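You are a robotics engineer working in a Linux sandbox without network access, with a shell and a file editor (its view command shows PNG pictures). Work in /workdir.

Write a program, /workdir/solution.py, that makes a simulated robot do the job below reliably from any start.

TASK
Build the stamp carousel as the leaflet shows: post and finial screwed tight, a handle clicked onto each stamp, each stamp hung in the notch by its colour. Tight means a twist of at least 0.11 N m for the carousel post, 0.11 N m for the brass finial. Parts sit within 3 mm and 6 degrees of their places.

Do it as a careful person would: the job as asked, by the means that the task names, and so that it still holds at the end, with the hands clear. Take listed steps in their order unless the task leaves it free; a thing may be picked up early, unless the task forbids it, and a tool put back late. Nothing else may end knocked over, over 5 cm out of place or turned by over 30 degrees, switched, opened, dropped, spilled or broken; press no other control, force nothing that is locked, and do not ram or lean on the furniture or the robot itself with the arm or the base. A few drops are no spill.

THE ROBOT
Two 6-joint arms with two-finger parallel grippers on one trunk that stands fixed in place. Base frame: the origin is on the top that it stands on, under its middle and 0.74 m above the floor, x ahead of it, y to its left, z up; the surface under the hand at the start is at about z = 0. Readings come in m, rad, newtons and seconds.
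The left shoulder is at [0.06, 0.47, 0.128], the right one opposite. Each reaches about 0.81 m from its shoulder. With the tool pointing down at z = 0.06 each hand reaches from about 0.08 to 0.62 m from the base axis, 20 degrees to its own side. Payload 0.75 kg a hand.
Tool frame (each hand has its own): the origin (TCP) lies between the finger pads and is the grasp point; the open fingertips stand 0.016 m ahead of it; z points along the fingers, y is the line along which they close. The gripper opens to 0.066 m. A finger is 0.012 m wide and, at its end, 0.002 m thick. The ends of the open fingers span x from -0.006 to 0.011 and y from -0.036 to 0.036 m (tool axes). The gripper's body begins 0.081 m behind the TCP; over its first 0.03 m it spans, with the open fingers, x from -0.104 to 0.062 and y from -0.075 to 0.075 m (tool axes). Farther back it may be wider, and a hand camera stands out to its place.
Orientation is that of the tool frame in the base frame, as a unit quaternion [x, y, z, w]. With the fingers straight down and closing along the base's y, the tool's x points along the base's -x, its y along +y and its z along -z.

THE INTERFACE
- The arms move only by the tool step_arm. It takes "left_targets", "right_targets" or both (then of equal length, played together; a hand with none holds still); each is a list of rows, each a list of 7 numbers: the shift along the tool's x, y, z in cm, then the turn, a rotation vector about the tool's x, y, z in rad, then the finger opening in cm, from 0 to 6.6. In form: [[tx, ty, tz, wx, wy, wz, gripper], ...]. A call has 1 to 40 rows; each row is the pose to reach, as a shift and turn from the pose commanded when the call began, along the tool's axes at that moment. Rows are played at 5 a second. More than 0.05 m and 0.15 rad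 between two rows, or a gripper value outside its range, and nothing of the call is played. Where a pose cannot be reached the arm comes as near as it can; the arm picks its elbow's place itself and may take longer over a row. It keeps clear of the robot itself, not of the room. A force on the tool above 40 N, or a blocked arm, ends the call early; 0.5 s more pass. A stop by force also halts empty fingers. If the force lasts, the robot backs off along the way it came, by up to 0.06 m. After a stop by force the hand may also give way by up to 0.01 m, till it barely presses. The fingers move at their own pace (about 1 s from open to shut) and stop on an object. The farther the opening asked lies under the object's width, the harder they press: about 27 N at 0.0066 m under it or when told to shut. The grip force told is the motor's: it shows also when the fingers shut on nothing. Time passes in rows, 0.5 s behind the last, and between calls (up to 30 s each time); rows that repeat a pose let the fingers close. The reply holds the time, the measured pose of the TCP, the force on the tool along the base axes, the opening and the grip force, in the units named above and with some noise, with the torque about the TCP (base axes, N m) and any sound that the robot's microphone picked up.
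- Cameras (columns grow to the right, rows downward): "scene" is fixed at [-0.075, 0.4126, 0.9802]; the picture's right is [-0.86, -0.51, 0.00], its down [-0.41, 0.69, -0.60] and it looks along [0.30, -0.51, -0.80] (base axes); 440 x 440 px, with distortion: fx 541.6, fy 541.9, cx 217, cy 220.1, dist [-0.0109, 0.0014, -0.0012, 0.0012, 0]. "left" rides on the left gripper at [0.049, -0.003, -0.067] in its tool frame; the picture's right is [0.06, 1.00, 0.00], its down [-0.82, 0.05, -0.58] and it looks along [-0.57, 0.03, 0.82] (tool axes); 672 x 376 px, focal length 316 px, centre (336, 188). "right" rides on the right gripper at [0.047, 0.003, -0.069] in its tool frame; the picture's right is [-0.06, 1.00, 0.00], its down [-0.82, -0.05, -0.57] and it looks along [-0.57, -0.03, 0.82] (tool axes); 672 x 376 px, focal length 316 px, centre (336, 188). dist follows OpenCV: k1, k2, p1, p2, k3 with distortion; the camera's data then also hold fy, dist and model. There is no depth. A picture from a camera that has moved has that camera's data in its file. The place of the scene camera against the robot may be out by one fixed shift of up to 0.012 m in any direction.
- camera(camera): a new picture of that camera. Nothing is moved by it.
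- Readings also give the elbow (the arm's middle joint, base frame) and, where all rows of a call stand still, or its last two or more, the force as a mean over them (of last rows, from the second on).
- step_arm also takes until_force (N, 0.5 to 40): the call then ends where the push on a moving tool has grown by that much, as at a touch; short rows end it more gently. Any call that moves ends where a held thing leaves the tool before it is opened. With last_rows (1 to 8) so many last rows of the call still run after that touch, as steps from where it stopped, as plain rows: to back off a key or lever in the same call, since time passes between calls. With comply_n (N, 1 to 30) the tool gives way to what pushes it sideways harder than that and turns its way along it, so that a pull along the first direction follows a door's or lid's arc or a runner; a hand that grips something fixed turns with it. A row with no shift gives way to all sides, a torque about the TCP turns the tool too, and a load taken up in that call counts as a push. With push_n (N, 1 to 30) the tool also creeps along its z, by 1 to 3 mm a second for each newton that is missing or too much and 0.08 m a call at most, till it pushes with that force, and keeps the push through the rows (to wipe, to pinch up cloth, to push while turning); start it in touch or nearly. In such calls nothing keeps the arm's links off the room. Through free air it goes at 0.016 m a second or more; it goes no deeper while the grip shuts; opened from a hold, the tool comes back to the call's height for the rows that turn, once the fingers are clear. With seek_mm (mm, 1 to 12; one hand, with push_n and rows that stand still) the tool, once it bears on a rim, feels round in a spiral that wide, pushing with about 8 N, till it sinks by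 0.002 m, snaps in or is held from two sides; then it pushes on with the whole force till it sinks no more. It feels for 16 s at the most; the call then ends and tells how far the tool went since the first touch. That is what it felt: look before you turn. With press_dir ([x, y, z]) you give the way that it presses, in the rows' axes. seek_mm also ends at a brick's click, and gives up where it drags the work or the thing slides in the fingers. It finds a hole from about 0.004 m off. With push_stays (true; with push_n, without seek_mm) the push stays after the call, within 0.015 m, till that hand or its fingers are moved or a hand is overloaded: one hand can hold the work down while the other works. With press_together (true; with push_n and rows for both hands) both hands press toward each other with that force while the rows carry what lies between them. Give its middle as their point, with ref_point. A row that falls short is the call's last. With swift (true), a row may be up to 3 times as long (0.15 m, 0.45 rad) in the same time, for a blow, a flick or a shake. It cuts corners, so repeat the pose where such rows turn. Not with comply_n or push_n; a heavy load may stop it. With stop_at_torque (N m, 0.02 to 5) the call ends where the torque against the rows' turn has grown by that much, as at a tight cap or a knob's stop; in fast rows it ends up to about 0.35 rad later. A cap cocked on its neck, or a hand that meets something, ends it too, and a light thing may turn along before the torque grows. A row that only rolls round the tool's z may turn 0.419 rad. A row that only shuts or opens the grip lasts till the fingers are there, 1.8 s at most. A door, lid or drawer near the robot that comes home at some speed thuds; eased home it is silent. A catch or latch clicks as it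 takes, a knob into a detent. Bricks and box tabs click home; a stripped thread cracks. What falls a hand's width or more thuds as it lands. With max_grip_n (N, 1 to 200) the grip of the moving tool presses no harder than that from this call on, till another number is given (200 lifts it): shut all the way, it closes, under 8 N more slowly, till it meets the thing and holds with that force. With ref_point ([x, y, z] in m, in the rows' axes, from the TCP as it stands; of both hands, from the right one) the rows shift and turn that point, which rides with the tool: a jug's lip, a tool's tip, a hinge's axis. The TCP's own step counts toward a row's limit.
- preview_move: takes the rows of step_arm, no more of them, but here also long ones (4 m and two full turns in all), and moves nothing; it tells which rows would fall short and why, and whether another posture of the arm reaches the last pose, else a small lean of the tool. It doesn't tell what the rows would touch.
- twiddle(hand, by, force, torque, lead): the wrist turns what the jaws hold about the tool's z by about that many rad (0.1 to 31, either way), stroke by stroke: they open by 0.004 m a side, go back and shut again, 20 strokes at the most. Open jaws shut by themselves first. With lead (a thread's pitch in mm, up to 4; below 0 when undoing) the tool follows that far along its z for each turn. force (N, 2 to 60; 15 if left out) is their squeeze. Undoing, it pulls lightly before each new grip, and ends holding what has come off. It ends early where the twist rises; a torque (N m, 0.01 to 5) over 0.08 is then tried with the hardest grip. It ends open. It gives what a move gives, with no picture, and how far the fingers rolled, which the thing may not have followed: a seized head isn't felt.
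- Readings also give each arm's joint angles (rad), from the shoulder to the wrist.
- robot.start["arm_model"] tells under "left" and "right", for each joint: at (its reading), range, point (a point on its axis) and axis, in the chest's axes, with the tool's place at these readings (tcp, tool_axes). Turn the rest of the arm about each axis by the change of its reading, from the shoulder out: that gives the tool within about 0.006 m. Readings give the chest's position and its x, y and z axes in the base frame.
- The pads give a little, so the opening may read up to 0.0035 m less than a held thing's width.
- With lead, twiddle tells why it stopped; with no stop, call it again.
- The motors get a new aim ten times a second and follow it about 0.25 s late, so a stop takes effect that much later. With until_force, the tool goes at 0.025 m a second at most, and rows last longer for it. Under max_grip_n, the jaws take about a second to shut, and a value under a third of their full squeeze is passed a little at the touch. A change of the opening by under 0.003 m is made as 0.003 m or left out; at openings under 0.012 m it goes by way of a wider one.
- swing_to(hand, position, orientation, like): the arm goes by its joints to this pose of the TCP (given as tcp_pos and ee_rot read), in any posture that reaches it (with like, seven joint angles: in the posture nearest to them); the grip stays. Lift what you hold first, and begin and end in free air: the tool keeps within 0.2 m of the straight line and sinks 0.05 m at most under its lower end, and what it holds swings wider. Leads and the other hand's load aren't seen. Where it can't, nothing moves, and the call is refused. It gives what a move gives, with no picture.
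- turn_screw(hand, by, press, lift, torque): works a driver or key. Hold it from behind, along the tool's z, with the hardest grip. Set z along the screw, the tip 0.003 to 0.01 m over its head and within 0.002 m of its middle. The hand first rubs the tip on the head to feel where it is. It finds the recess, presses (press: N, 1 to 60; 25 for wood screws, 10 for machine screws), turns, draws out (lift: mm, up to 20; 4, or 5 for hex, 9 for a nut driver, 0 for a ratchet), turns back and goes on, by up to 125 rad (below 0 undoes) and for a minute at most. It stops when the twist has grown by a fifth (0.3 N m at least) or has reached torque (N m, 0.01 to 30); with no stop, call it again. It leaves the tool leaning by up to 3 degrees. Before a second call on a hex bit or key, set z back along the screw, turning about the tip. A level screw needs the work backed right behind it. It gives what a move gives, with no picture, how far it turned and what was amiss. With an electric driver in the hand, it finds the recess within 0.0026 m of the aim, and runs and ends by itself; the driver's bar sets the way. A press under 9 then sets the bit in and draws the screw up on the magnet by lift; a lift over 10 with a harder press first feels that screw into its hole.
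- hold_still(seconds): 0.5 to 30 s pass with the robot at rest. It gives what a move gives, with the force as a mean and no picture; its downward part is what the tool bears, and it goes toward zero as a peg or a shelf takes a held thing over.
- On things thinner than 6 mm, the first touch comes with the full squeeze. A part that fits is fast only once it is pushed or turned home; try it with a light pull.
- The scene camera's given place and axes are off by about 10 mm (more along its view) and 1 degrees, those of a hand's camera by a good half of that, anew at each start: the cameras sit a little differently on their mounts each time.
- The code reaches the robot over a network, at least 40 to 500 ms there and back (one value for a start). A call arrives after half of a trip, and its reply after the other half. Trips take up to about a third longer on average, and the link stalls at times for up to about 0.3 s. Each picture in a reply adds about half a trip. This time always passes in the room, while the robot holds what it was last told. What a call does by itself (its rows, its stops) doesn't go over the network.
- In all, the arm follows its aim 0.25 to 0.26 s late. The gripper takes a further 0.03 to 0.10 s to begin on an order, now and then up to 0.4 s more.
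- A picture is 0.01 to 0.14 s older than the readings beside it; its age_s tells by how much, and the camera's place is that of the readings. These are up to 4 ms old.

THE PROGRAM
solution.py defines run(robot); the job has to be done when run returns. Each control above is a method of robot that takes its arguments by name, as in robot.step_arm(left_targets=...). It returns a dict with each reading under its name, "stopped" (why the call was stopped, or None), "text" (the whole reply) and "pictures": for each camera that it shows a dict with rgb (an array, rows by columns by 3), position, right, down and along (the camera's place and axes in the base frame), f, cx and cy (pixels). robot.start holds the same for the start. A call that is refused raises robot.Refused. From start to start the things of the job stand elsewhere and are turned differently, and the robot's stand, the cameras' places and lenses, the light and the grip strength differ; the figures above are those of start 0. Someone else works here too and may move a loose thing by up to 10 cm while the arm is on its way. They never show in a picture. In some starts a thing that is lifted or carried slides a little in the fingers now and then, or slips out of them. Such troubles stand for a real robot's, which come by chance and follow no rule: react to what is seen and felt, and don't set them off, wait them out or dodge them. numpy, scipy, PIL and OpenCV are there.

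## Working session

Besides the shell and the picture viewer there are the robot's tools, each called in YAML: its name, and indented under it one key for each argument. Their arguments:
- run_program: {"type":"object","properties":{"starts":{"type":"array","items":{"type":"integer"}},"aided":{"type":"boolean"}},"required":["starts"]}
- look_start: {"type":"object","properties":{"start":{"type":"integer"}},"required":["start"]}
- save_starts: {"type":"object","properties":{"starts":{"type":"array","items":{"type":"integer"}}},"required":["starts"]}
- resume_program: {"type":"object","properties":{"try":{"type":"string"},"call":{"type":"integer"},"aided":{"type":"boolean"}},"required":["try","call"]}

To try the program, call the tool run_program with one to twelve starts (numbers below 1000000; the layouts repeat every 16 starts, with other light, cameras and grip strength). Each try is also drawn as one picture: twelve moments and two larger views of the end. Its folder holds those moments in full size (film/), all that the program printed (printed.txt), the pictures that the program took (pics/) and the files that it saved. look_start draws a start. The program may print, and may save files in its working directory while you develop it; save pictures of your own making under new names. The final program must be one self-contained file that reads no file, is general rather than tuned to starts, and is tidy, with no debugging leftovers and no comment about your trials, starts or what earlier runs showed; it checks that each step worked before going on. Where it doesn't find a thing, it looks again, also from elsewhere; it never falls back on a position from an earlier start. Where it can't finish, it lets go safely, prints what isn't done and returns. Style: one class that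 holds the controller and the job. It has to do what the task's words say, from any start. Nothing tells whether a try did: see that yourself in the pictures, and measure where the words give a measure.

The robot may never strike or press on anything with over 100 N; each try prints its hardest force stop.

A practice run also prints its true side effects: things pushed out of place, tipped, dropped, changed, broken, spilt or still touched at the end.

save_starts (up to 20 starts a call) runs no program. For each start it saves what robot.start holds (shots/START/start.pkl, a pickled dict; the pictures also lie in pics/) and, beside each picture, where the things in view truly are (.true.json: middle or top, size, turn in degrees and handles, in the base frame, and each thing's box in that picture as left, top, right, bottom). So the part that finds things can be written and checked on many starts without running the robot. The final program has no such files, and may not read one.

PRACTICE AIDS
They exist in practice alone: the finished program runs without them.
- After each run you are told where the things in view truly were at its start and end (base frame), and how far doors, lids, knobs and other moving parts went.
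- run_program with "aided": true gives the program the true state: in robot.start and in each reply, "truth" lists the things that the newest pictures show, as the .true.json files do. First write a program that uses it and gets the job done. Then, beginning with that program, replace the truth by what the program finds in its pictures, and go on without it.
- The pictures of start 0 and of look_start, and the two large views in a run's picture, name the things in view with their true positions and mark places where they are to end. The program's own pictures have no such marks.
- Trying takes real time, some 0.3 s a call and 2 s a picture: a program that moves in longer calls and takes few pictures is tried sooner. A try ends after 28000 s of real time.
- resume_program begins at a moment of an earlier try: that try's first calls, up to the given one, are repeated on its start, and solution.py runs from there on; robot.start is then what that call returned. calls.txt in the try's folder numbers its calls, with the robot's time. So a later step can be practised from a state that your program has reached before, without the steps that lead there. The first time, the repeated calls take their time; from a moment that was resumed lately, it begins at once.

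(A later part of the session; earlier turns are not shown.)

```bash
cd /workdir; cat src/j_move.py src/k_hand.py
```

```text
    # ---- moving

    def send(self, arm, rows, **options):
        rows = [[*map(float, row), min(6.6, 100 * float(arm.opening))] for row in rows]
        self.read(self.robot.step_arm(**{arm.name + '_targets': rows}, **options))
        arm.parked = False
        if self.reply['stopped']:
            arm.aim = arm.q + slack(arm, arm.q)[0]
        if arm.held and arm.width < .5 * PARTS[arm.held.kind].width[0]:
            thing = arm.held.thing
            thing.o, thing.block, arm.held = in_room(arm.held, true_chain(arm, arm.q)).o, None, None
            raise Trouble(f'the {thing.kind} has slipped out of the hand')

    def command(self, arm, aims):
        """Plays these aims for the joints."""
        aims = subdivide(arm, [arm.aim] + aims, .047, .142)
        for first in range(0, len(aims), 40):
            start, batch = forward(arm, arm.aim), aims[first:first + 40]
            arm.aim, chains = batch[-1], [forward(arm, aim) for aim in batch]
            self.send(arm, [np.r_[(chain.p - start.p) @ start.R * 100, rotvec(start.R.T @ chain.R)] for chain in chains])
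            if self.reply['stopped']:
                raise Trouble(f"the {arm.name} arm was stopped: {self.reply['stopped']}")

    def play(self, arm, path, touching=False):
        """Takes the joints through these postures, aiming beyond each by what they are known to trail."""
        first, last, aims = arm.q, arm.q, [arm.aim]
        for q in path:
            moved = abs(q - last) > .001
            arm.side, last = np.where(moved, np.sign(q - last), arm.side), np.where(moved, q, last)
            sag, friction = slack(arm, q)
            aims.append(np.where(moved, q + sag + arm.side * friction, aims[-1]))
        self.command(arm, aims[1:] + aims[-1:])
        if not touching:
            sag, friction = slack(arm, arm.q)
            lag = arm.aim - arm.q - sag
            miss = lag - np.where(abs(arm.q - first) > .004, arm.side * friction, np.clip(lag, -friction, friction))
            arm.aim = arm.aim - miss + np.clip(.7 * miss, -.006, .006)

    def line(self, arm, p, R, step=.02, touching=False):
        """Takes the tool straight to a pose."""
        now = true_chain(arm, arm.q)
        turn = rotvec(now.R.T @ R)
        shares = np.linspace(0, 1, int(max(norm(p - now.p) / step, norm(turn) / .12)) + 2)[1:]
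        path = [solve(arm, now.p + (p - now.p) * share, now.R @ rotation(turn * share)) for share in shares]
        if any(q is None for q in path) or abs(np.diff([arm.q] + path, axis=0)).max() > 1:
            raise Trouble(f'the {arm.name} arm cannot reach along a line')
        self.play(arm, path, touching)

    def settle(self, arm, p, R, tolerance=.001, tries=3, step=.02):
        """Goes to a pose and corrects what the arm falls short by; tells what is left."""
        for _ in range(tries):
            self.line(arm, p, R, step)
            miss = true_chain(arm, arm.q).p - p
            if norm(miss) < tolerance:
                break
        return miss

    def rise(self, arm, height, step=.02):
        """Lifts the tool between the pads, by less where the arm does not reach."""
        now = true_chain(arm, arm.q)
        for share in (1, .7, .4):
            p = now.p + upward(now.R) * height * share
            if solve(arm, p, now.R) is not None:
                return self.line(arm, p, now.R, step)

    def raised(self, arm, q, height):
        """The posture with the tool lifted to this height, and drawn toward the shoulder as far as need be."""
        now = true_chain(arm, q)
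        for pull in np.arange(0, .2, .01):
            lifted = solve(arm, now.p + UP * max(0, height - now.p[2]) + unit((arm.shoulder - now.p) * FLAT) * pull, now.R)
            if lifted is not None and lifted[2] > min(q[2] - .01, .5) and abs(lifted - q).max() < 1.5:
                return lifted
        return q

    def travel(self, arm, goal):
        """Goes to a posture by the lowest way that keeps the hand, and what it holds, clear of everything."""
        scene = self.scene()
        carried = [np.c_[hold.o + PARTS[hold.kind].rims @ turning(UP, hold.a).T, np.full(len(PARTS[hold.kind].rims), .004)]
                   for hold in self.load(arm)]
        balls = np.concatenate([hand_balls(round(1000 * (arm.width if arm.held else arm.opening)))] + carried)
        ends = [true_chain(arm, q) for q in (arm.q, goal)]
        spare = [self.gaps(scene, chain, balls) - .003 for chain in ends]
        best, best_margin = None, -np.inf
        for height in [0] + [min(end.p[2] for end in ends) + lift for lift in (.03, .06, .09, .12, .16, .2)]:
            corners = [arm.q, self.raised(arm, arm.q, height), self.raised(arm, goal, height), goal] if height else [arm.q, goal]
            margin = np.inf
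            for chain in (true_chain(arm, q) for q in subdivide(arm, corners, .02, .15)):
                needed = np.min([gaps + .3 * norm(chain.p - end.p) for gaps, end in zip(spare, ends)] + [0 * spare[0] + .022], axis=0)
                margin = min(margin, (self.gaps(scene, chain, balls) - needed).min())
            if margin > best_margin:
                best, best_margin = corners, margin
            if margin > 0:
                break
        legs = [subdivide(arm, leg, .04, .135) for leg in zip(best, best[1:]) if abs(leg[1] - leg[0]).max() > 1e-3]
        if legs:
            self.play(arm, [q for leg in legs for q in leg + leg[-1:]][:-1])

    def go(self, arm, p, R):
        goal = solve(arm, p, R)
        if goal is None:
            raise Trouble(f'the {arm.name} arm cannot reach a pose')
        self.travel(arm, goal)

    def park(self, arm):
        if not arm.parked:
            self.travel(arm, station(arm, REST[arm.name]))
            arm.parked = True

    def use(self, arm):
        """Gets the other arm out of this one's way."""
        self.park(self.arms[1 - arm.index])

    def grip(self, arm, opening):
        arm.opening = opening
        self.send(arm, [np.zeros(6)])

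    def roll(self, arm, angle, sink=0., step=.4, **options):
        """Turns the tool about its own z, and moves it along z."""
        arm.aim = arm.aim + [0, 0, 0, 0, 0, angle]
        shares = np.linspace(0, 1, int(abs(angle) / step) + 2)[1:]
        self.send(arm, np.outer(shares, [0, 0, 100 * sink, 0, 0, angle]), **options)

    def press(self, arm, *forces):
        """Presses straight down with the fingertips with these forces in turn, by aiming each joint beyond where it stands."""
        chain, (sag, friction) = forward(arm, arm.q), slack(arm, arm.q)
        levers = -cross(chain.axes, chain.p + chain.R[:, 2] * .016 - chain.points)[:, 2]
        self.command(arm, [arm.q + sag + GIVE * levers * force + friction * np.clip(levers * force / 2, -.6, .6) for force in forces])

    # ---- looking again

    def keep(self, view):
        """Adds a picture to the calibration and brings the places of the things in it up to date."""
        seen = []
        for thing in self.things:
            found = thing.spot and self.refit(view, thing, .005, (10, 6, 3, 2))
            if found and found.score > .55 and found.shown > .4:
                self.note(view, thing, found)
                seen.append(thing)
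        self.views.append(Record(arm=view.arm, q=view.q, load=view.load, sightings=view.sightings, chain=view.chain, eye=view.eye, R=view.R))
        self.adjust((6, 3))
        place_camera(view)
        for thing in seen:
            found = self.refit(view, thing, .005, (10, 6, 3, 2))
            if found and found.score > .6 and (norm(found.moved[:2]) > .0015 + .006 * norm(found.o - view.eye) or norm(found.moved[3:]) > .1):
                del view.sightings[thing.spot.index]
                self.note(view, self.put(thing, found.o, found.a), found)
        return view

    def spot(self, view, thing):
        """The thing as this picture shows it, also if it has shifted. If it is not there, it counts as missing."""
        found = self.refit(view, thing, .003, (8, 5, 3, 2)) if thing.known else None
        if found and found.score > .5:
            return found
        self.forget(thing)
        self.take_stock([view])
        found = self.refit(view, thing) if thing.known else None
        if found and found.score > .5:
            return found
        raise Trouble(f'the {thing.kind} is not where it was')

    def look_round(self, enough):
        """Looks for the missing parts from one place after another, first near where they were last."""
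        views, stations = [], [(arm, pose) for arm in self.arms for pose in SURVEY[arm.name]]
        while stations and not enough():
            lost = np.array([thing.o * FLAT for thing in self.missing()])
            stations.sort(key=lambda s: norm(lost - np.array(s[1][:3]) * FLAT - .1 * level(np.radians(s[1][3]))).min() + .1 * s[0].parked)
            arm, pose = stations.pop(0)
            self.use(arm)
            arm.opening = OPEN
            self.travel(arm, station(arm, pose))
            views.append(self.keep(self.snap(arm)))
            if len(views) > 1:
                self.take_stock(views)
        return enough()

    def need(self, *things):
        if not self.look_round(lambda: all(thing.known for thing in things)):
            raise Trouble(f"the {' and '.join(thing.kind for thing in things if not thing.known)} cannot be found")

    def measure_hold(self, view):
        """Finds how the part sits in the hand, also if it has slid, and tells where that puts it in the room."""
        hold, chain = view.arm.held, view.chain
        frame, expected = np.kron(np.eye(2), chain.R), in_room(hold.first, chain)
        solids = solids_of(in_room(part, chain) for part in self.load(view.arm)[1:])
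        narrow, wide = (frame * np.square(spread) @ frame.T for spread in ([.002, .001, .001, .015, .04, .01], [.004, .001, .005, .03, .2, .1]))
        found = fit([view], hold.kind, expected.o, expected.a, narrow, solids, (12, 7, 4, 2, 2))
        if not found or found.score < .65 or abs(found.moved @ frame)[2] > .0015:
            tries = [fit([view], hold.kind, expected.o - UP * slide, expected.a, wide, solids, (20, 12, 7, 4, 2, 2)) for slide in (0, .005, .01)]
            slid = max(filter(None, tries), key=lambda result: result.score, default=None)
            if slid and slid.score > max(found.score + .05 if found else 0, .45):
                found, hold.first = slid, Record(kind=hold.kind, o=(slid.o - chain.p) @ chain.R, a=slid.a @ chain.R)
        if found and found.score > .4:
            hold.o, hold.a = (found.o - chain.p) @ chain.R, found.a @ chain.R
        return in_room(hold, chain)

    def read_dots(self, view, wheel):
        """Finds how the wheel is turned from its colour dots; tells whether they were seen."""
        top, angles = wheel.o + wheel.a * .006, np.arange(72) * np.pi / 36
        solids = np.r_[self.others(self.wheel), solids_of([wheel])[1:], solids_of(in_room(hold, view.chain) for hold in self.load(view.arm))]
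        ring = np.array([level(angle) for angle in angles])

        def shown(points):
            return in_view(view, project(view, points)) & ~hidden(points, view.eye, solids)

        points = top + ring * DOTS[0]
        rgb, visible = sample(view.image, project(view, points)), shown(points)
        votes = sum(np.roll(likeness(colour, rgb) * visible, -12 * k) for k, colour in enumerate(COLOURS))
        votes = sum(np.roll(votes, k) * (3 - abs(k)) for k in range(-2, 3)) / 9
        if votes.max() < 1.3:
            return False
        yaw = angles[votes.argmax()]
        for reach in (9, 5, 3, 2):
            matrix, pull = np.diag([1e7, 1e7, 1e2]), np.zeros(3)
            for k, colour in enumerate(COLOURS):
                points = top + level(yaw + k * np.pi / 3) * DOTS[0] + ring[::3] * DOTS[1]
                pixels = project(view, points)
                normals = unit((np.roll(pixels, 1, 0) - np.roll(pixels, -1, 0))[:, ::-1] * [1, -1])
                normals *= np.sign((normals * (pixels - pixels.mean(0))).sum())
                offsets, contrast, _ = edges(view, pixels, normals, colour, reach)
                terms = normal_equations(edge_slopes(view, points, normals, top)[:, [0, 1, 5]], offsets,
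                                         shown(points) * ramp(contrast, (.15, .5, 99, 99)), .5 * reach)
                matrix, pull = matrix + terms[0], pull + terms[1]
            yaw += np.linalg.solve(matrix, pull)[2]
        self.wheel_yaw = yaw
        self.follow()
        return True

    # ---- handling

    def pick(self, grip):
        """Looks at a part from close by, takes it as planned and lifts it a little."""
        arm, hold, thing, model = grip.arm, grip.hold, grip.place, PARTS[grip.hold.kind]
        self.use(arm)
        arm.opening, p, R = grip.opening, grip.p, grip.R
        lift = upward(R) * max(.03, top_of(thing) - (p + R[:, 2] * .016)[2] + .014)
        back = next((back for back in (.02, .01) if solve(arm, p + lift - R[:, 2] * back, R) is not None), 0)
        self.go(arm, p + lift - R[:, 2] * back, R)
        for _ in range(3):
            found = self.spot(self.keep(self.snap(arm)), thing)
            if norm(core_of(found) - (grip.p + grip.R @ (hold.o + hold.a * model.core[1]))) > .012 or found.a @ grip.R @ hold.a < .95:
                raise Trouble(f'the {thing.kind} has been moved')
            origin, axis = (core_of(found) * FLAT + UP * thing.o[2], UP) if thing.a[2] > .999 else (found.o, found.a)
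            (p, R), before = bring(hold, origin, axis, grip.R), p
            self.settle(arm, p + lift, R, .0015, 2)
            if norm(p - before) < .004:
                break
        if self.settle(arm, p, R, .0015, 2, .012) @ unit(lift) > .004:
            raise Trouble(f'the fingers do not get down round the {thing.kind}')
        self.grip(arm, 0)
        if not model.width[0] < arm.width < model.width[1] + .01 * abs(hold.skew):
            raise Trouble(f'the fingers have missed the {thing.kind}')
        now = true_chain(arm, arm.q)
        arm.held = Record(kind=thing.kind, thing=thing, o=(origin - now.p) @ now.R, a=axis @ now.R, skew=0, price=0)
        arm.held.o[1] -= (arm.held.o + arm.held.a * model.grasp[0])[1]
        arm.held.first = Record(**vars(arm.held))
        self.forget(thing)
        self.rise(arm, .025, .012)
        if thing.block:
            self.check_stamp(arm, Record(o=origin, a=axis))

    def check_stamp(self, arm, before):
        """Makes sure that the block has come up with its handle."""
        view, handle = self.snap(arm), arm.held.thing
        held, block = self.measure_hold(view), handle.block
        lifted, left = (fit([view], block.kind, place.o - place.a * BLOCK_TOP, place.a, [.002] * 3 + [.03] * 3, solids_of([held]), (8, 5, 3, 2))
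                        for place in (held, before))
        if left and left.score > max(.5, lifted.score if lifted else 0):
            handle.block = None
            self.put(block, left.o, left.a)
            raise Trouble(f'the handle has come off the {block.kind} block')

    def held_height(self, arm):
        return in_room(arm.held, true_chain(arm, arm.q)).o[2]

    def lower(self, arm, floor, step=.004):
        """Lowers the tool in short steps till it has sunk to this height or sinks no more; tells by how much it fell short."""
        now = start = true_chain(arm, arm.q)
        while now.p[2] > floor + .001:
            before = now.p[2]
            self.line(arm, start.p * FLAT + UP * max(before - step, floor - .001), start.R, touching=True)
            now = true_chain(arm, arm.q)
            if before - now.p[2] < .0009:
                break
        return now.p[2] - floor

    def lower_held(self, arm, height):
        """The same for the bottom of the part in the hand."""
        return self.lower(arm, true_chain(arm, arm.q).p[2] + height - self.held_height(arm))

    def release(self, arm, opening, place=None):
        """Stops pressing, lets go and lifts the fingers off the part; tells where that was."""
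        now = true_chain(arm, arm.q)
        place, arm.held = place or in_room(arm.held, now), None
        self.press(arm, 0)
        self.grip(arm, opening)
        self.rise(arm, max(.035, top_of(place) - (now.p + now.R[:, 2] * .016)[2] + .018), .015)
        return place

    def set_down(self, arm, standing):
        """Sets what the hand holds on a free place."""
        hold, thing = arm.held, arm.held.thing
        scene = self.scene()
        places = self.free_places(hold.kind, BLOCK_TOP if thing.block else 0, standing, scene)
        for _ in range(3):
            grip = self.best_place(arm, hold, places, scene)
            if not grip:
                break
            self.go(arm, grip.p + UP * .02, grip.R)
            self.measure_hold(self.snap(arm))
            p, R = bring(hold, grip.place.o, grip.place.a, grip.R)
            q = solve(arm, p, R)
            if q is not None and norm(rotvec(R @ grip.R.T)) < .4 and self.gaps(scene, true_chain(arm, q), hand_balls(40)).min() > 0:
                self.settle(arm, p + UP * .003, R, .0015, 2, .012)
                self.lower(arm, p[2] - .002)
                place = self.release(arm, grip.opening)
                self.put(thing, place.o * FLAT + UP * grip.place.o[2], grip.place.a)
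                return self.spot(self.keep(self.snap(arm)), thing)
        if standing:
            return self.set_down(arm, False)
        raise Trouble(f'there is no place to set the {hold.kind} down')

    def relocate(self, things):
        """Moves one of these like things to where the right arm can go on with it."""
        for self.least_gap in (.0015, -.001, -.004):
            move = self.best_move(things)
            if move:
                break
        self.least_gap = .0015
        if not move:
            raise Trouble(f'no {things[0].kind} can be taken where it is')
        self.pick(move[0])
        self.set_down(move[0].arm, move[1])

    def fetch(self, things):
        """Takes one of these like things from above with the right hand, after standing it within reach if need be."""
        for _ in range(4):
            grips = [self.top_grip(thing, 3) for thing in things if thing.known and upright(thing)]
            if any(grips):
                return self.pick(min(filter(None, grips), key=lambda grip: grip.cost))
            self.relocate([thing for thing in things if thing.known])
        raise Trouble(f'no {things[0].kind} could be stood up within reach')

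    def insert(self, base):
        """Puts the part in the right hand onto the pin that stands on this base."""
        arm, hold = self.right, self.right.held
        rim, rest, _ = FITS[hold.kind]
        over = Record(o=base.o * FLAT + UP * (rim + .016), a=UP)
        grip = self.best_grip(arm, hold, over, self.scene(), via=UP * (rest - rim - .016), roll=-2 * (hold.kind in PITCH))
        if not grip:
            raise Trouble(f'the {hold.kind} cannot be brought over the {base.kind}')
        self.go(arm, grip.p, grip.R)
        target = base.o
        for offset in np.r_[np.zeros((2, 3)), [level(angle) for angle in np.radians([0, 120, 240, 60, 180, 300])]]:
            for clearance in (.008, .004, .003, .003, .003):
                view = self.snap(arm)
                held = self.measure_hold(view)
                if hold.kind != 'wheel':
                    target = core_of(self.spot(view, base))
                aim = target * FLAT + offset * (.003 if hold.kind == 'wheel' else .0012)
                if norm(held.o * FLAT - aim) < .0006 and held.o[2] < rim + .006:
                    break
                if norm(held.o * FLAT - aim) > .02:
                    raise Trouble(f'the {base.kind} has been moved')
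                self.line(arm, *bring(hold, aim + UP * (rim + clearance), UP, view.chain.R))
            self.lower_held(arm, rest - .001)
            if self.measure_hold(self.snap(arm)).o[2] < rest + .003:
                return
            self.rise(arm, rim + .006 - self.held_height(arm), .01)
        raise Trouble(f'the {hold.kind} does not go onto the {base.kind}')

    def regrip(self, thing, roll):
        """Takes a new grip on a part that sits on the carousel's axis, and presses it down so that the foot stays still."""
        arm, model = self.right, PARTS[thing.kind]
        self.press(arm, 0)
        self.grip(arm, model.width[1] + .01)
        self.roll(arm, roll - arm.q[5])
        view = self.keep(self.snap(arm))
        origin = self.spot(view, self.anchor).o * FLAT + UP * (FITS[thing.kind][2] + .001)
        p, R = bring(hold_of(thing.kind), origin, UP, view.chain.R)
        for _ in range(2):
            self.settle(arm, p, R, .0015)
            self.grip(arm, 0)
            if model.width[0] < arm.width < model.width[1]:
                return self.bear_down(arm)
            self.grip(arm, model.width[1] + .01)
            p = p + UP * .002
        raise Trouble(f'the fingers have missed the {thing.kind}')

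    def bear_down(self, arm):
        now = true_chain(arm, arm.q)
        self.line(arm, now.p - UP * .003, now.R, touching=True)

    def screw(self, thing):
        """Turns a part stroke by stroke till the wrist feels that it is tight."""
        arm, (_, rest, home), pitch = self.right, FITS[thing.kind], PITCH[thing.kind]
        turned, snug, firm = 0., 0, 0
        while turned * pitch / (2 * np.pi) < 2.5 * (rest - home):
            if arm.q[5] > 2.3 or arm.opening:
                self.regrip(thing, .8 if snug else -2.75)
            before = arm.q[5]
            if snug:
                self.roll(arm, .1, step=.035)
            else:
                self.roll(arm, 2.75 - before, (2.75 - before) * pitch / (2 * np.pi), stop_at_torque=.13)
            turned += arm.q[5] - before
            torque = self.reply['right_torque'][2]
            firm += snug > 0 and torque > .16
            if firm > 3 or firm > 1 and torque > .24:
                return
            snug = 4 if torque > .11 or self.reply['stopped'] else max(snug - 1, 0)
        raise Trouble(f'the {thing.kind} does not get tight')

    def click(self, handle):
        """Presses a handle that stands on its block home with the shut fingers."""
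        arm, tips = self.right, Record(kind='handle', o=mm([3.5, 0, 16 + 56]), a=-UP, skew=0, price=0)
        grip = self.best_grip(arm, tips, handle, self.scene(handle, handle.block))
        if not grip:
            return self.relocate([handle])
        self.use(arm)
        self.go(arm, grip.p + UP * .018, grip.R)
        found = self.spot(self.keep(self.snap(arm)), handle)
        p, R = bring(tips, (found.o + found.a * .05) * FLAT + UP * BLOCK_TOP, UP, grip.R)
        self.grip(arm, 0)
        self.settle(arm, p + UP * .004, R)
        self.lower(arm, p[2] - .001)
        for force in (10, 15, 20, 25, 29):
            self.press(arm, force - 4, force, force)
            if 'snap' in str(self.reply.get('heard')):
                break
        self.press(arm, force / 2, 0)
        self.rise(arm, .02)
        handle.block.done = True
```

```bash
cd /workdir; cat src/l_job.py; cat dev.py tr.py dbg.py
```

```text
    # ---- the job

    def survey(self):
        views = []
        for arm in self.arms:
            self.use(arm)
            for pose in SURVEY[arm.name]:
                self.travel(arm, station(arm, pose))
                views.append(self.snap(arm))
        self.map_room(views)
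        for view in views:
            view.image = view.free = None

    def clear_foot(self):
        """Moves away the loose parts that the wheel would hang over."""
        self.need(self.foot)
        for thing in self.blocks + self.handles:
            if thing.spot and norm((core_of(thing) - self.foot.o) * FLAT) < (.145 if thing.kind == 'handle' else .115):
                self.relocate([thing])

    def seat(self, thing, height):
        thing.seat = UP * height
        self.follow()

    def screw_on(self, thing):
        """Post or finial."""
        arm = self.right
        self.need(self.anchor, thing)
        if thing.seat is None:
            self.fetch([thing])
            self.insert(self.anchor)
            arm.held = None
            self.seat(thing, FITS[thing.kind][1])
            self.bear_down(arm)
        else:
            self.use(arm)
            arm.opening = OPEN
            self.go(arm, thing.o * FLAT + UP * (top_of(thing) + .035), facing(heading(thing.o - arm.shoulder)))
        self.screw(thing)
        self.seat(thing, FITS[thing.kind][2])
        self.release(arm, .05, thing)
        found = self.refit(self.keep(self.snap(arm)), thing, .009)
        thing.done = True

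    def put_wheel_on(self):
        self.need(self.foot, self.wheel)
        self.fetch([self.wheel])
        self.insert(self.foot)
        place = self.release(self.right, .05)
        self.anchor = self.wheel
        self.seat(self.wheel, FITS['wheel'][2])
        self.put(self.wheel, place.o * FLAT + self.wheel.seat)
        self.spot(self.keep(self.snap(self.right)), self.wheel)
        self.wheel.done = True

    def handle_of(self, block):
        return next((handle for handle in self.handles if handle.block is block), None)

    def make_stamp(self, block):
        """Stands a handle on a block."""
        arm = self.right
        for _ in range(3):
            over = Record(o=block.o + UP * BLOCK_TOP, a=UP)
            if upright(block) and block.o[2] < .005 and self.best_grip(arm, hold_of('handle'), over, self.scene(block), 1.6):
                break
            self.relocate([block])
        loose = [handle for handle in self.handles if not handle.block]
        if not self.look_round(lambda: any(handle.spot for handle in loose)):
            raise Trouble('no handle can be found')
        self.fetch(loose)
        handle = arm.held.thing
        self.insert(block)
        place = self.release(arm, .04)
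        handle.block, block.done = block, False
        self.put(handle, place.o * FLAT + UP * BLOCK_TOP)

    def notch(self, handle, radius=NOTCH[0], above=0.):
        """Where a stamp's handle stands in, or in front of, the notch of its colour."""
        outward = level(self.wheel_yaw + COLOURS.index(handle.block.kind) * np.pi / 3)
        return Record(kind='handle', o=self.wheel.o * FLAT + outward * radius + UP * (NOTCH[2] + above), a=UP, outward=outward)

    def notch_grip(self, handle, hold):
        outward = self.notch(handle).outward
        return self.best_grip(self.right, hold, self.notch(handle, .1, .008), self.scene(), via=outward * -.04, toward=outward * -.8)

    def look_at_wheel(self):
        arm = self.right
        self.use(arm)
        for angle in (0, 1, -1, 2):
            toward = heading(self.wheel.o - arm.shoulder) + angle
            self.go(arm, self.wheel.o * FLAT - level(toward) * .05 + UP * .2, facing(toward, -.15))
            view = self.keep(self.snap(arm))
            if self.read_dots(view, self.spot(view, self.wheel)):
                return view
        raise Trouble('the dots on the wheel cannot be seen')

    def hang(self, handle):
        """Takes a stamp by its head, slides its neck into the notch of its colour and lets it down."""
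        arm, options = self.right, []
        for lean in np.radians([0, 15, -15, 28, -28]):
            grips = self.best_grip(arm, hold_of('handle', lean), handle, self.scene(handle, handle.block), 4), self.notch_grip(handle, hold_of('handle', lean))
            if all(grips) and upright(handle):
                options.append((grips[0].cost + grips[1].cost + 2 * abs(lean), grips[0]))
        if not options:
            return self.relocate([handle])
        self.pick(min(options, key=lambda option: option[0])[1])
        hold = arm.held
        grip = self.notch_grip(handle, hold)
        if not grip:
            raise Trouble('the notch is out of reach')
        self.go(arm, grip.p, grip.R)
        for radius in (.092, .085, .085, .085):
            view = self.snap(arm)
            held, wheel = self.measure_hold(view), self.spot(view, self.wheel)
            if not self.read_dots(view, wheel):
                raise Trouble('the dots on the wheel cannot be seen')
            shift = (wheel.o - self.wheel.o) * FLAT
            entry = self.notch(handle, radius, .008)
            miss = entry.o + shift - held.o
            if norm(miss) > .03:
                raise Trouble('the wheel has been turned')
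            if radius < .09 and abs(cross(entry.outward, miss)[2]) < .001 and abs(miss[2]) < .002:
                break
            self.line(arm, *bring(hold, entry.o + shift, UP, view.chain.R))
        self.line(arm, *bring(hold, self.notch(handle, NOTCH[0] - .002, .008).o + shift, UP, view.chain.R), .007, True)
        view = self.snap(arm)
        held, wheel = self.measure_hold(view), self.spot(view, self.wheel)
        if norm((held.o - wheel.o) * FLAT) > NOTCH[0] + .002:
            self.line(arm, *bring(hold, self.notch(handle, .1, .008).o + shift, UP, view.chain.R), .01)
            raise Trouble('the stamp does not go into its notch')
        self.lower_held(arm, NOTCH[2] - .001)
        self.release(arm, .04)
        handle.seat = rot_z(COLOURS.index(handle.block.kind) * np.pi / 3) @ NOTCH
        self.follow()
        view = self.keep(self.snap(arm))
        self.read_dots(view, self.spot(view, self.wheel))
        found = self.refit(view, handle)
        handle.done = bool(found and found.score > .4 and norm(found.moved[:3]) < .003)

    def add_stamp(self, block):
        for _ in range(6):
            self.need(self.wheel, block)
            handle = self.handle_of(block)
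            if not handle:
                self.make_stamp(block)
            elif handle.seat is not None:
                return
            elif upright(handle) and not block.done:
                self.click(handle)
            else:
                self.hang(handle)
        raise Trouble(f'the {block.kind} stamp is not hung yet')

    def recover(self):
        """Empties both hands safely and lifts them."""
        for arm in self.arms:
            if arm.held:
                self.grip(arm, 0)
                self.set_down(arm, True)
            elif not arm.parked:
                self.grip(arm, max(arm.opening, arm.width + .012))
                self.rise(arm, .04)

    def attempt(self, step, tries=3):
        for attempt in range(tries):
            try:
                if attempt:
                    self.recover()
                step()
                return True
            except (Trouble, self.robot.Refused) as trouble:
                print('Trying again:', trouble)
        return False

    def run(self):
        frame = [('the survey', self.survey), ('making room', self.clear_foot), ('the post', partial(self.screw_on, self.post)),
                 ('the wheel', self.put_wheel_on), ('the finial', partial(self.screw_on, self.finial)), ('the dots', self.look_at_wheel)]
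        stamps = [(f'the {block.kind} stamp', partial(self.add_stamp, block)) for block in self.blocks]
        undone = []
        for index, (name, step) in enumerate(frame + stamps):
            if 0 < len(undone) == index - undone[0][0] and undone[0][0] < len(frame) or not self.attempt(step):
                undone.append((index, name))
        self.attempt(self.recover, 2)
        for arm in self.arms:
            self.attempt(partial(self.park, arm), 2)
        print('Not done: ' + ', '.join(name for _, name in undone) if undone else 'The carousel is built.')


def run(robot):
    Carousel(robot).run()
"""development helpers (recording, simple motion)"""
import numpy as np, pickle, time, cv2
from scipy.spatial.transform import Rotation as Rot
DOWN=np.array([[-1,0,0],[0,1,0],[0,0,-1.]])
def ori(yaw=0,pitch=0,roll=0):
    return Rot.from_euler('z',yaw,degrees=True).as_matrix()@Rot.from_euler('y',-pitch,degrees=True).as_matrix()@DOWN@Rot.from_euler('z',roll,degrees=True).as_matrix()
def pack(r):
    r=dict(r); pics={}
    for k,p in (r.get('pictures') or {}).items():
        p=dict(p); p['png']=cv2.imencode('.png',p.pop('rgb')[:,:,::-1])[1].tobytes(); pics[k]=p
    r['pictures']=pics
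    return r
def unpack(r):
    for p in r.get('pictures',{}).values():
        if 'png' in p: p['rgb']=cv2.imdecode(np.frombuffer(p.pop('png'),np.uint8),1)[:,:,::-1].copy()
    return r
def load(path):
    out=[]
    with open(path,'rb') as f:
        while True:
            try: n,k,r=pickle.load(f)
            except EOFError: break
            out.append((n,k,unpack(r) if isinstance(r,dict) else r))
    return out
class Rec:
    def __init__(s,robot):
        s.r=robot; s.start=robot.start; s.Refused=robot.Refused; s.f=open('log.pkl','wb'); pickle.dump(('start',{},pack(robot.start)),s.f); s.n=0
    def note(s,k,v): pickle.dump(('note',k,[v]),s.f); s.f.flush()
    def __getattr__(s,name):
        def call(**kw):
            s.n+=1
            r=getattr(s.r,name)(**kw); pickle.dump((name,kw,pack(r)),s.f); s.f.flush(); return r
        return call
class Bot:
    def __init__(s,robot):
        s.r=Rec(robot); s.st=robot.start
        s.cmd={h:s.meas(h) for h in ('left','right')}; s.g={h:s.st[h+'_grip_width']*100 if s.st[h+'_gripper_force']<5 else 0 for h in ('left','right')}
    def meas(s,h): return np.array(s.st[h+'_tcp_pos']),Rot.from_quat(s.st[h+'_ee_rot']).as_matrix()
    def rows(s,h,poses,g=None):
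        p0,R0=s.cmd[h]
        if g is not None: s.g[h]=g
        return [[float(x) for x in list(R0.T@(p-p0)*100)+list(Rot.from_matrix(R0.T@R).as_rotvec())+[min(6.6,s.g[h])]] for p,R in poses]
    def path(s,h,p,R,step=0.035,astep=0.14):
        p0,R0=s.cmd[h]; p=np.array(p,float); w=Rot.from_matrix(R0.T@R).as_rotvec()
        n=int(max(1,np.ceil(np.linalg.norm(p-p0)/step),np.ceil(np.linalg.norm(w)/astep)))
        return [(p0+(p-p0)*(i+1)/n,R0@Rot.from_rotvec(w*(i+1)/n).as_matrix()) for i in range(n)]
    def play(s,h,poses,g=None,**kw):
        s.st=s.r.step_arm(**{h+'_targets':s.rows(h,poses,g)},**kw); s.cmd[h]=poses[-1]
        s.r.note('cmd',(h,poses[-1]))
        if s.st['stopped']: print('STOP',s.st['stopped']); s.cmd[h]=s.meas(h)
        return s.st
    def go(s,h,p,R=None,g=None,hold=1,step=0.035,**kw):
        P=s.path(h,p,s.cmd[h][1] if R is None else R,step)
        return s.play(h,P+[P[-1]]*hold,g,**kw)
    def grip(s,h,g,**kw): return s.play(h,[s.cmd[h]],g,**kw)
    def cam(s,c): return s.r.camera(camera=c)
    def err(s,h):
        p,R=s.meas(h); return np.r_[(p-s.cmd[h][0])*1000,np.degrees(Rot.from_matrix(R@s.cmd[h][1].T).as_rotvec())].round(2)
import dev,sys
L=dev.load(f'runs/{sys.argv[1]}/log.pkl'); a,b=map(int,sys.argv[2:4])
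for i,(n,k,r) in enumerate(L):
    if a<=i<=b: print(i,n[:4],r.get('clock',''),r.get('right_torque',''),r.get('right_joint angles',[0])[-1],r.get('right_gripper_force',''),[(t['name'][-6:],t['centre'],t['yaw'],t['tilt']) for t in r.get('truth',[]) if any(x in t['name'] for x in sys.argv[4:])])
import pickle,sys
from sol import *
import sol
np.set_printoptions(precision=2,suppress=True,linewidth=200)
def restore(f):
    d,T=pickle.load(open(f,'rb')); c=Carousel.__new__(Carousel); vars(c).update(d); return c,T
def crop(view,th,solids=np.zeros((0,8)),size=250,text='',reach=3):
    P,N=outline(PARTS[th.kind].profile,th.o,th.a,view.eye,.002); u=project(view,P); n=unit((N@view.R)[:,:2]); sh=in_view(view,u)&~hidden(P,view.eye,solids)
    off,con,inn=edges(view,u,n,PARTS[th.kind].paint,reach); mid=(u.min(0)+u.max(0))/2; sc=size/((u.max(0)-u.min(0)).max()+24); lo=mid-size/2/sc
    im=cv2.warpAffine(view.image,np.array([[sc,0,-lo[0]*sc],[0,sc,-lo[1]*sc]]),(size,size),flags=cv2.INTER_CUBIC)
    for p,e,s,c in zip((u-lo)*sc,(u+n*off[:,None]-lo)*sc,sh,con):
        if s: cv2.circle(im,tuple(int(i) for i in p.round()),1,(255,0,255),-1); cv2.circle(im,tuple(int(i) for i in e.round()),1,(0,255,255) if c>.5 else (0,0,255),-1)
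    im=im[::-1,::-1].copy(); cv2.putText(im,text,(2,12),0,.42,(255,255,255),3); cv2.putText(im,text,(2,12),0,.42,(0,0,0),1); return im
def sheet(ims,cols=6,out='/workdir/v/m.png'):
    while len(ims)%cols: ims.append(ims[0]*0)
    cv2.imwrite(out,np.vstack([np.hstack(ims[i:i+cols]) for i in range(0,len(ims),cols)])[:,:,::-1])
if __name__=='__main__':
    ims=[]
    for arg in sys.argv[1:]:
        st,k=arg.split(':'); c,T=restore(f'/tmp/s{st}.pkl'); o=np.array([t['centre'] for t in T if k in t['name'].split()][0])*[1,1,0]
        f=[x for x in c.things if x.kind=='foot'][0]; o+=f.o-np.array([t['centre'] for t in T if 'foot' in t['name']][0])*[1,1,0]; th=Record(kind=k,o=o,a=UP); S=solids_of([x for x in c.things if norm(x.o-o)>.01]); n=0
        for v in c.views:
            r=fit([v],k,o,UP,[.003,.003,.001,.01,.01,.01],S,(5,3,2))
            if r and r.shown>.5 and n<6: n+=1; ims.append(crop(v,r,S,text=f'{arg} s{r.score:.2f} v{r.shown:.1f} {norm(r.moved[:3])*1e3:.1f}'))
    sheet(ims)
```

```bash
cd /workdir; grep -v "put \|settle" runs/026_start0/printed.txt | cut -c1-260 | head -150
```

```text
#0 t0 survey 
#34 t47 clear_foot 
#34 t47 screw_on post[ 263.1 -338.7   -0. ]
  #34 t47 pick R post[ 263.1 -338.7   -0. ] lean0 skew0.0 price0.0 c0.0 open38
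    #36 t56 spot  post[ 261.6 -339.1    0.1] -> post[ 259.9 -338.8   -0.2]s0.78/1.0
    #40 t62 forget post[ 261.6 -339.1    0.1]
  #41 t64 insert foot[ 267.7 -175.6   -0. ]
    #43 t66 measure_hold  -> post[ 270.1 -174.9   54.4] in hand [ 3.5 -0.3  8.7] w20.5
    #43 t66 spot  foot[ 267.7 -175.6   -0. ] -> foot[ 267.9 -175.4    0. ]s1.00/0.4
    #45 t68 measure_hold  -> post[ 267.9 -175.9   45.7] in hand [ 3.5 -0.3  8.8] w20.5
    #45 t68 spot  foot[ 267.7 -175.6   -0. ] -> foot[ 267.9 -175.4    0. ]s1.00/0.3
    #47 t69 measure_hold  -> post[ 267.7 -176.2   42.4] in hand [ 3.5 -0.3  8.7] w20.5
    #47 t69 spot  foot[ 267.7 -175.6   -0. ] -> foot[ 267.9 -175.4    0.2]s1.00/0.3
    #49 t70 measure_hold  -> post[ 267.3 -176.2   40.6] in hand [ 3.5 -0.3  8.8] w20.5
    #49 t70 spot  foot[ 267.7 -175.6   -0. ] -> foot[ 267.8 -175.3    0. ]s1.00/0.3
    #51 t71 measure_hold  -> post[ 268.  -175.5   41.6] in hand [ 3.5 -0.3  8.9] w20.5
    #51 t71 spot  foot[ 267.7 -175.6   -0. ] -> foot[ 267.6 -175.5   -0.1]s1.00/0.3
    #54 t75 lower R 90.1 -> 0.8
    #55 t75 measure_hold  -> post[ 267.1 -175.3   31.1] in hand [ 3.1 -0.3  8.8] w20.5
  #56 t76 screw post[ 267.7 -175.6   31.2]
    #57 t79 roll R 4659.0 0.9 -> q5 2.74 tq -0.01 [ 268.2 -180.8   87.6] F[-1.9, -7.0, 11.3] w20.0
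    #58 t80 press R 0 -> [ 268.1 -181.    87.8] F[-1.1, -1.6, 1.6]
    #60 t84 roll R -5494.0 -> q5 -2.75 tq 0.03 [ 269.1 -179.6   88.3] F[0.7, 1.1, 0.0] w34.8
    #61 t84 spot  foot[ 267.6 -175.7   -0. ] -> foot[ 268.8 -177.7    0.3]s1.00/0.3
    #65 t91 roll R 5508.0 1.1 -> q5 2.74 tq 0.03 [ 268.8 -178.    85.7] F[-1.9, -2.5, 9.3] w19.4
    #66 t92 press R 0 -> [ 268.8 -178.    85.8] F[-0.2, -2.3, 2.8]
    #68 t96 roll R -5494.0 -> q5 -2.74 tq 0.02 [ 269.5 -177.6   85.8] F[0.2, 0.6, -1.2] w34.6
    #69 t96 spot  foot[ 267.6 -175.7   -0. ] -> foot[ 268.6 -177.9    0.2]s0.99/0.3
    #73 t103 roll R 5501.0 1.1 -> q5 2.74 tq 0.06 [ 268.6 -178.1   85.3] F[-2.5, -4.9, 10.9] w19.7
    #74 t104 press R 0 -> [ 268.6 -178.1   85.3] F[-2.0, -1.8, 3.8]
    #76 t109 roll R -5494.0 -> q5 -2.75 tq 0.03 [ 268.9 -177.5   84.8] F[-1.2, -0.7, 0.1] w34.8
    #77 t109 spot  foot[ 267.6 -175.7   -0. ] -> foot[ 268.  -178.3   -0.1]s1.00/0.3
    #82 t117 roll R 5492.0 1.1 -> q5 2.74 tq 0.02 [ 268.1 -179.7   84.5] F[-0.2, -2.6, 9.8] w19.7
    #83 t118 press R 0 -> [ 268.1 -179.7   84.5] F[0.3, -0.6, 3.3]
    #85 t122 roll R -5495.0 -> q5 -2.75 tq 0.02 [ 267.6 -179.8   84. ] F[-0.2, -1.2, -0.4] w34.8
    #86 t122 spot  foot[ 267.5 -175.7   -0. ] -> foot[ 268.  -177.9    0.2]s0.98/0.3
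      #90 TEXT stopped in row 13 (right hand): the torque grew by the amount asked; the commanded pose is now the measured one
    #90 t129 roll R 5488.0 1.1 -> q5 1.40 tq -0.07 [ 269.1 -178.9   82. ] F[0.4, 2.2, -0.2] w18.9
    #91 t130 roll R 100.0 -> q5 1.47 tq 0.16 [ 269.1 -178.9   82. ] F[-1.8, -3.9, 0.6] w18.9
    #92 t131 roll R 100.0 -> q5 1.56 tq 0.18 [ 268.8 -179.2   81.9] F[-0.5, -2.0, -0.4] w18.9
    #93 t132 roll R 100.0 -> q5 1.66 tq 0.17 [ 268.9 -179.3   81.9] F[0.0, 0.3, 0.1] w18.9
    #94 t134 roll R 100.0 -> q5 1.75 tq 0.24 [ 268.9 -179.3   81.9] F[0.9, 1.1, 0.3] w18.9
    #95 t135 roll R 100.0 -> q5 1.86 tq 0.21 [ 269.1 -179.4   81.9] F[-0.4, -3.1, 0.2] w18.9
    #96 t136 press R 0 -> [ 269.1 -179.4   81.8] F[0.5, -0.6, -0.2]
  #98 t139 release R 50.0 post[ 267.5 -175.7   26. ] -> post[ 267.5 -175.7   26. ]
#99 t139 put_wheel_on 
  #99 t139 pick R wheel[ 425.1 -416.1   -0. ] lean0 skew0.0 price0.0 c0.0 open44
    #101 t142 spot  wheel[ 426.1 -416.6   -0. ] -> wheel[ 426.4 -416.4    0.9]s0.84/0.5
    #105 t148 forget wheel[ 426.1 -416.6   -0. ]
  #106 t149 insert foot[ 267.8 -176.1   -0. ]
    #108 t153 measure_hold  -> wheel[ 269.1 -177.7  146.1] in hand [ 1.9 -1.4 10.3] w28.6
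    #110 t155 measure_hold  -> wheel[ 270.  -174.7  137.4] in hand [  1.3   0.2  13.7] w28.6
    #112 t156 measure_hold  -> wheel[ 269.  -178.1  135. ] in hand [-0.3  0.1 13.4] w28.6
    #114 t157 measure_hold  -> wheel[ 267.2 -175.   134.5] in hand [  0.7   0.1  13.6] w28.6
    #116 t159 measure_hold  -> wheel[ 268.  -175.2  134.7] in hand [  0.3   0.1  13.5] w28.6
    #121 t164 lower R 125.5 -> 30.8
    #122 t164 measure_hold  -> wheel[ 267.9 -175.5  126.3]a[-5.4  5.6 99.7] in hand [ 0.8 -0.1 13.1] w28.6
    #124 t165 measure_hold  -> wheel[ 268.8 -176.3  137.8]a[-5.6  6.  99.7] in hand [ 0.7 -0.1 13. ] w28.6
    #126 t167 measure_hold  -> wheel[ 268.2 -176.7  139.5] in hand [-1.2 -0.2 12.5] w28.6
    #128 t168 measure_hold  -> wheel[ 267.8 -176.1  135.2] in hand [-1.1 -0.2 12.5] w28.6
    #131 t171 lower R 124.6 -> 31.3
    #132 t171 measure_hold  -> wheel[ 268.4 -175.8  126.7]a[-2.6  3.  99.9] in hand [-1.  -0.2 12.1] w28.6
    #134 t173 measure_hold  -> wheel[ 268.2 -176.2  137.6]a[-3.   3.4 99.9] in hand [-1.  -0.3 12.1] w28.6
    #136 t174 measure_hold  -> wheel[ 270.5 -176.4  141.1] in hand [-1.  -0.3 12.1] w28.6
    #138 t175 measure_hold  -> wheel[ 270.4 -176.   135.3] in hand [-1.  -0.3 12.1] w28.6
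    #141 t179 lower R 124.2 -> 31.3
    #142 t179 measure_hold  -> wheel[ 270.8 -176.9  126.4] in hand [-1.  -0.3 12. ] w28.6
    #144 t180 measure_hold  -> wheel[ 270.1 -177.   138.6] in hand [-0.8 -0.1 11.7] w28.6
    #146 t181 measure_hold  -> wheel[ 266.8 -173.9  140.7] in hand [-0.7 -0.1 11.6] w28.6
    #148 t183 measure_hold  -> wheel[ 266.9 -174.2  135.1] in hand [-1.  -0.3 12. ] w28.6
    #150 t184 measure_hold  -> wheel[ 266.5 -174.   135.3] in hand [-0.7 -0.1 11.6] w28.6
    #153 t187 lower R 123.7 -> 31.4
    #154 t187 measure_hold  -> wheel[ 266.8 -173.6  126.8]a[-4.5  4.  99.8] in hand [-0.4 -0.  11.3] w28.6
    #156 t189 measure_hold  -> wheel[ 266.5 -174.7  138.8]a[-6.   6.6 99.6] in hand [-0.5 -0.2 11.5] w28.6
    #158 t190 measure_hold  -> wheel[ 264.7 -178.4  140.5] in hand [-0.5 -0.2 11.5] w28.6
    #160 t191 measure_hold  -> wheel[ 265.7 -178.6  137.1] in hand [-0.5 -0.2 11.5] w28.6
    #162 t193 measure_hold  -> wheel[ 266.6 -179.3  136.1] in hand [-0.5 -0.2 11.5] w28.6
    #164 t194 measure_hold  -> wheel[ 266.8 -179.5  134.3] in hand [-0.5 -0.3 11.5] w28.6
    #171 t201 lower R 123.4 -> 19.6
    #172 t201 measure_hold  -> wheel[ 268.8 -179.3  114.8] in hand [-0.4 -0.1 11.4] w28.6
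    #174 t203 measure_hold  -> wheel[ 267.6 -177.8  137.9] in hand [-0.5 -0.1 11.4] w28.6
    #176 t204 measure_hold  -> wheel[ 268.8 -173.2  139.6] in hand [-0.3 -0.1 11.5] w28.6
    #178 t206 measure_hold  -> wheel[ 269.1 -172.6  135.7] in hand [-0.2  0.1 11. ] w28.6
    #180 t207 measure_hold  -> wheel[ 268.6 -173.4  132.5] in hand [-0.4 -0.1 11.4] w28.6
    #182 t208 measure_hold  -> wheel[ 268.9 -173.7  134.8] in hand [-0.5 -0.1 11.4] w28.6
    #185 t211 lower R 123.3 -> 31.6
    #186 t211 measure_hold  -> wheel[ 270.1 -172.8  126.6] in hand [-0.4 -0.1 11.4] w28.6
    #188 t213 measure_hold  -> wheel[ 270.2 -173.2  137.2] in hand [-0.5 -0.1 11.4] w28.6
    #190 t214 measure_hold  -> wheel[ 265.7 -175.6  139.4] in hand [-0.5 -0.1 11.4] w28.6
    #192 t215 measure_hold  -> wheel[ 265.7 -176.   139. ] in hand [-0.4 -0.1 11.4] w28.6
    #194 t216 measure_hold  -> wheel[ 264.9 -176.4  134.7] in hand [-0.4 -0.1 11.5] w28.6
    #197 t220 lower R 123.3 -> 31.0
    #198 t220 measure_hold  -> wheel[ 265.2 -176.4  126.2] in hand [-0.4 -0.  11.3] w28.6
    #200 t221 measure_hold  -> wheel[ 263.9 -177.5  138.2] in hand [-0.4 -0.1 11.2] w28.6
    #202 t223 measure_hold  -> wheel[ 269.8 -178.4  140.3] in hand [  0.2   0.2  11. ] w28.6
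    #204 t224 measure_hold  -> wheel[ 269.4 -180.   135.7] in hand [-0.2 -0.1 11.4] w28.6
    #206 t225 measure_hold  -> wheel[ 270.  -178.3  134.8] in hand [-0.2 -0.1 11.4] w28.6
    #208 t226 measure_hold  -> wheel[ 268.7 -178.6  134.2] in hand [-0.2 -0.1 11.4] w28.6
    #215 t234 lower R 123.1 -> 20.6
    #216 t234 measure_hold  -> wheel[ 268.4 -177.7  115.6] in hand [-0.1 -0.  11.4] w28.6
Trying again: the wheel does not go onto the foot
#217 t235 recover 
  #218 t236 set_down R True
    #220 t240 measure_hold  -> wheel[ 416.2 -274.7   21.3] in hand [-0.3 -0.1 11.3] w28.6
    #223 t244 lower R 26.1 -> -0.4
      #224 t244 press R 0 -> [ 417.  -276.3   25.4] F[0.1, 0.5, -1.7]
    #226 t247 release R 44.0 -> wheel[ 416.1 -274.    -2.4]
    #227 t247 spot  wheel[ 415.7 -271.6    0. ] -> wheel[ 415.7 -271.5    0.8]s0.92/0.5
#227 t247 put_wheel_on 
  #227 t247 pick R wheel[ 415.7 -271.6    0. ] lean0 skew0.0 price0.0 c0.0 open44
    #229 t249 spot  wheel[ 415.4 -271.7    0.1] -> wheel[ 414.9 -271.4    0.8]s0.86/0.5
    #232 t253 forget wheel[ 415.4 -271.7    0.1]
  #233 t254 insert foot[ 267.8 -176.1   -0. ]
    #235 t258 measure_hold  -> wheel[ 265.5 -177.4  147. ] in hand [ 2.3 -1.1 12.1] w29.2
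    #237 t259 measure_hold  -> wheel[ 268.2 -177.2  140.2] in hand [ 1.9 -1.2 12. ] w29.2
    #239 t260 measure_hold  -> wheel[ 267.3 -175.9  136.7] in hand [ 2.4 -1.2 12.1] w29.2
    #246 t268 lower R 124.0 -> 21.8
    #247 t268 measure_hold  -> wheel[ 268.5 -175.7  114.7]a[-3.6  2.9 99.9] in hand [ 2.7 -0.4 14.2] w29.2
    #249 t269 measure_hold  -> wheel[ 268.5 -175.5  137.9]a[-2.2  2.9 99.9] in hand [ 1.9 -0.2 14. ] w29.2
    #251 t270 measure_hold  -> wheel[ 270.5 -176.8  140. ]a[ 2.  -2.9 99.9] in hand [-0.9 -0.5 13.6] w29.2
    #253 t272 measure_hold  -> wheel[ 266.8 -173.9  135.1]a[-2.1  2.6 99.9] in hand [ 2.  -0.2 14. ] w29.2
    #255 t273 measure_hold  -> wheel[ 270.1 -177.6  135.6]a[ 2.3 -3.  99.9] in hand [-1.2 -0.6 13.5] w29.2
    #257 t274 measure_hold  -> wheel[ 265.6 -173.8  133.9]a[-2.8  3.2 99.9] in hand [ 2.5 -0.4 14.1] w29.2
    #265 t283 lower R 125.9 -> 19.5
    #266 t283 measure_hold  -> wheel[ 270.8 -177.1  116.4] in hand [-1.5 -0.1 11.9] w29.2
    #268 t284 measure_hold  -> wheel[ 269.6 -178.   136.8] in hand [-1.7  0.1 11.9] w29.2
    #270 t286 measure_hold  -> wheel[ 270.6 -176.1  139.6] in hand [-1.6  0.  11.9] w29.2
    #272 t287 measure_hold  -> wheel[ 270.9 -176.2  136.9] in hand [-1.6  0.  11.9] w29.2
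    #280 t295 lower R 124.0 -> 19.3
    #281 t295 measure_hold  -> wheel[ 271.1 -178.2  115.5]a[-6.   5.3 99.7] in hand [-1.3 -0.1 10.7] w29.2
    #283 t297 measure_hold  -> wheel[ 270.  -179.   137.5]a[-6.2  5.4 99.7] in hand [-1.6 -0.4 11.1] w29.2
    #285 t299 measure_hold  -> wheel[ 265.6 -172.8  140.9] in hand [-1.4 -0.3 10.7] w29.2
    #287 t300 measure_hold  -> wheel[ 266.4 -174.1  135.1] in hand [-1.7 -0.5 11.1] w29.2
    #291 t304 lower R 123.2 -> 31.2
    #292 t304 measure_hold  -> wheel[ 267.6 -172.8  126.8] in hand [-1.1 -0.2 10.5] w29.2
    #294 t306 measure_hold  -> wheel[ 267.9 -172.6  137.9] in hand [-1.1 -0.1 10.5] w29.2
    #296 t307 measure_hold  -> wheel[ 266.1 -177.6  139.7] in hand [-1.2 -0.1 10.5] w29.2
    #298 t308 measure_hold  -> wheel[ 266.9 -179.1  136.7] in hand [-1.4 -0.3 10.9] w29.2
    #300 t310 measure_hold  -> wheel[ 267.  -179.1  135.9] in hand [-1.5 -0.3 10.9] w29.2
    #302 t311 measure_hold  -> wheel[ 266.7 -178.9  135.4] in hand [-1.5 -0.3 10.9] w29.2
    #308 t317 lower R 123.0 -> 19.4
    #309 t317 measure_hold  -> wheel[ 269.7 -179.2  114.3] in hand [-1.6 -0.3 10.9] w29.2
    #311 t319 measure_hold  -> wheel[ 266.7 -178.7  137.1] in hand [-1.5 -0.3 10.9] w29.2
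    #313 t320 measure_hold  -> wheel[ 268.6 -175.2  140.3] in hand [-1.6 -0.3 10.8] w29.2
    #315 t322 measure_hold  -> wheel[ 269.5 -173.7  135.8] in hand [-1.6 -0.3 10.9] w29.2
    #319 t326 lower R 123.0 -> 31.4
    #320 t326 measure_hold  -> wheel[ 269.6 -173.2  126.4] in hand [-1.5 -0.3 10.9] w29.2
    #322 t327 measure_hold  -> wheel[ 270.2 -172.9  138. ] in hand [-1.4 -0.2 10.9] w29.2
    #324 t329 measure_hold  -> wheel[ 265.4 -176.6  140.1] in hand [-1.5 -0.3 10.8] w29.2
    #326 t330 measure_hold  -> wheel[ 265.  -176.3  135.8] in hand [-1.5 -0.2 10.8] w29.2
```

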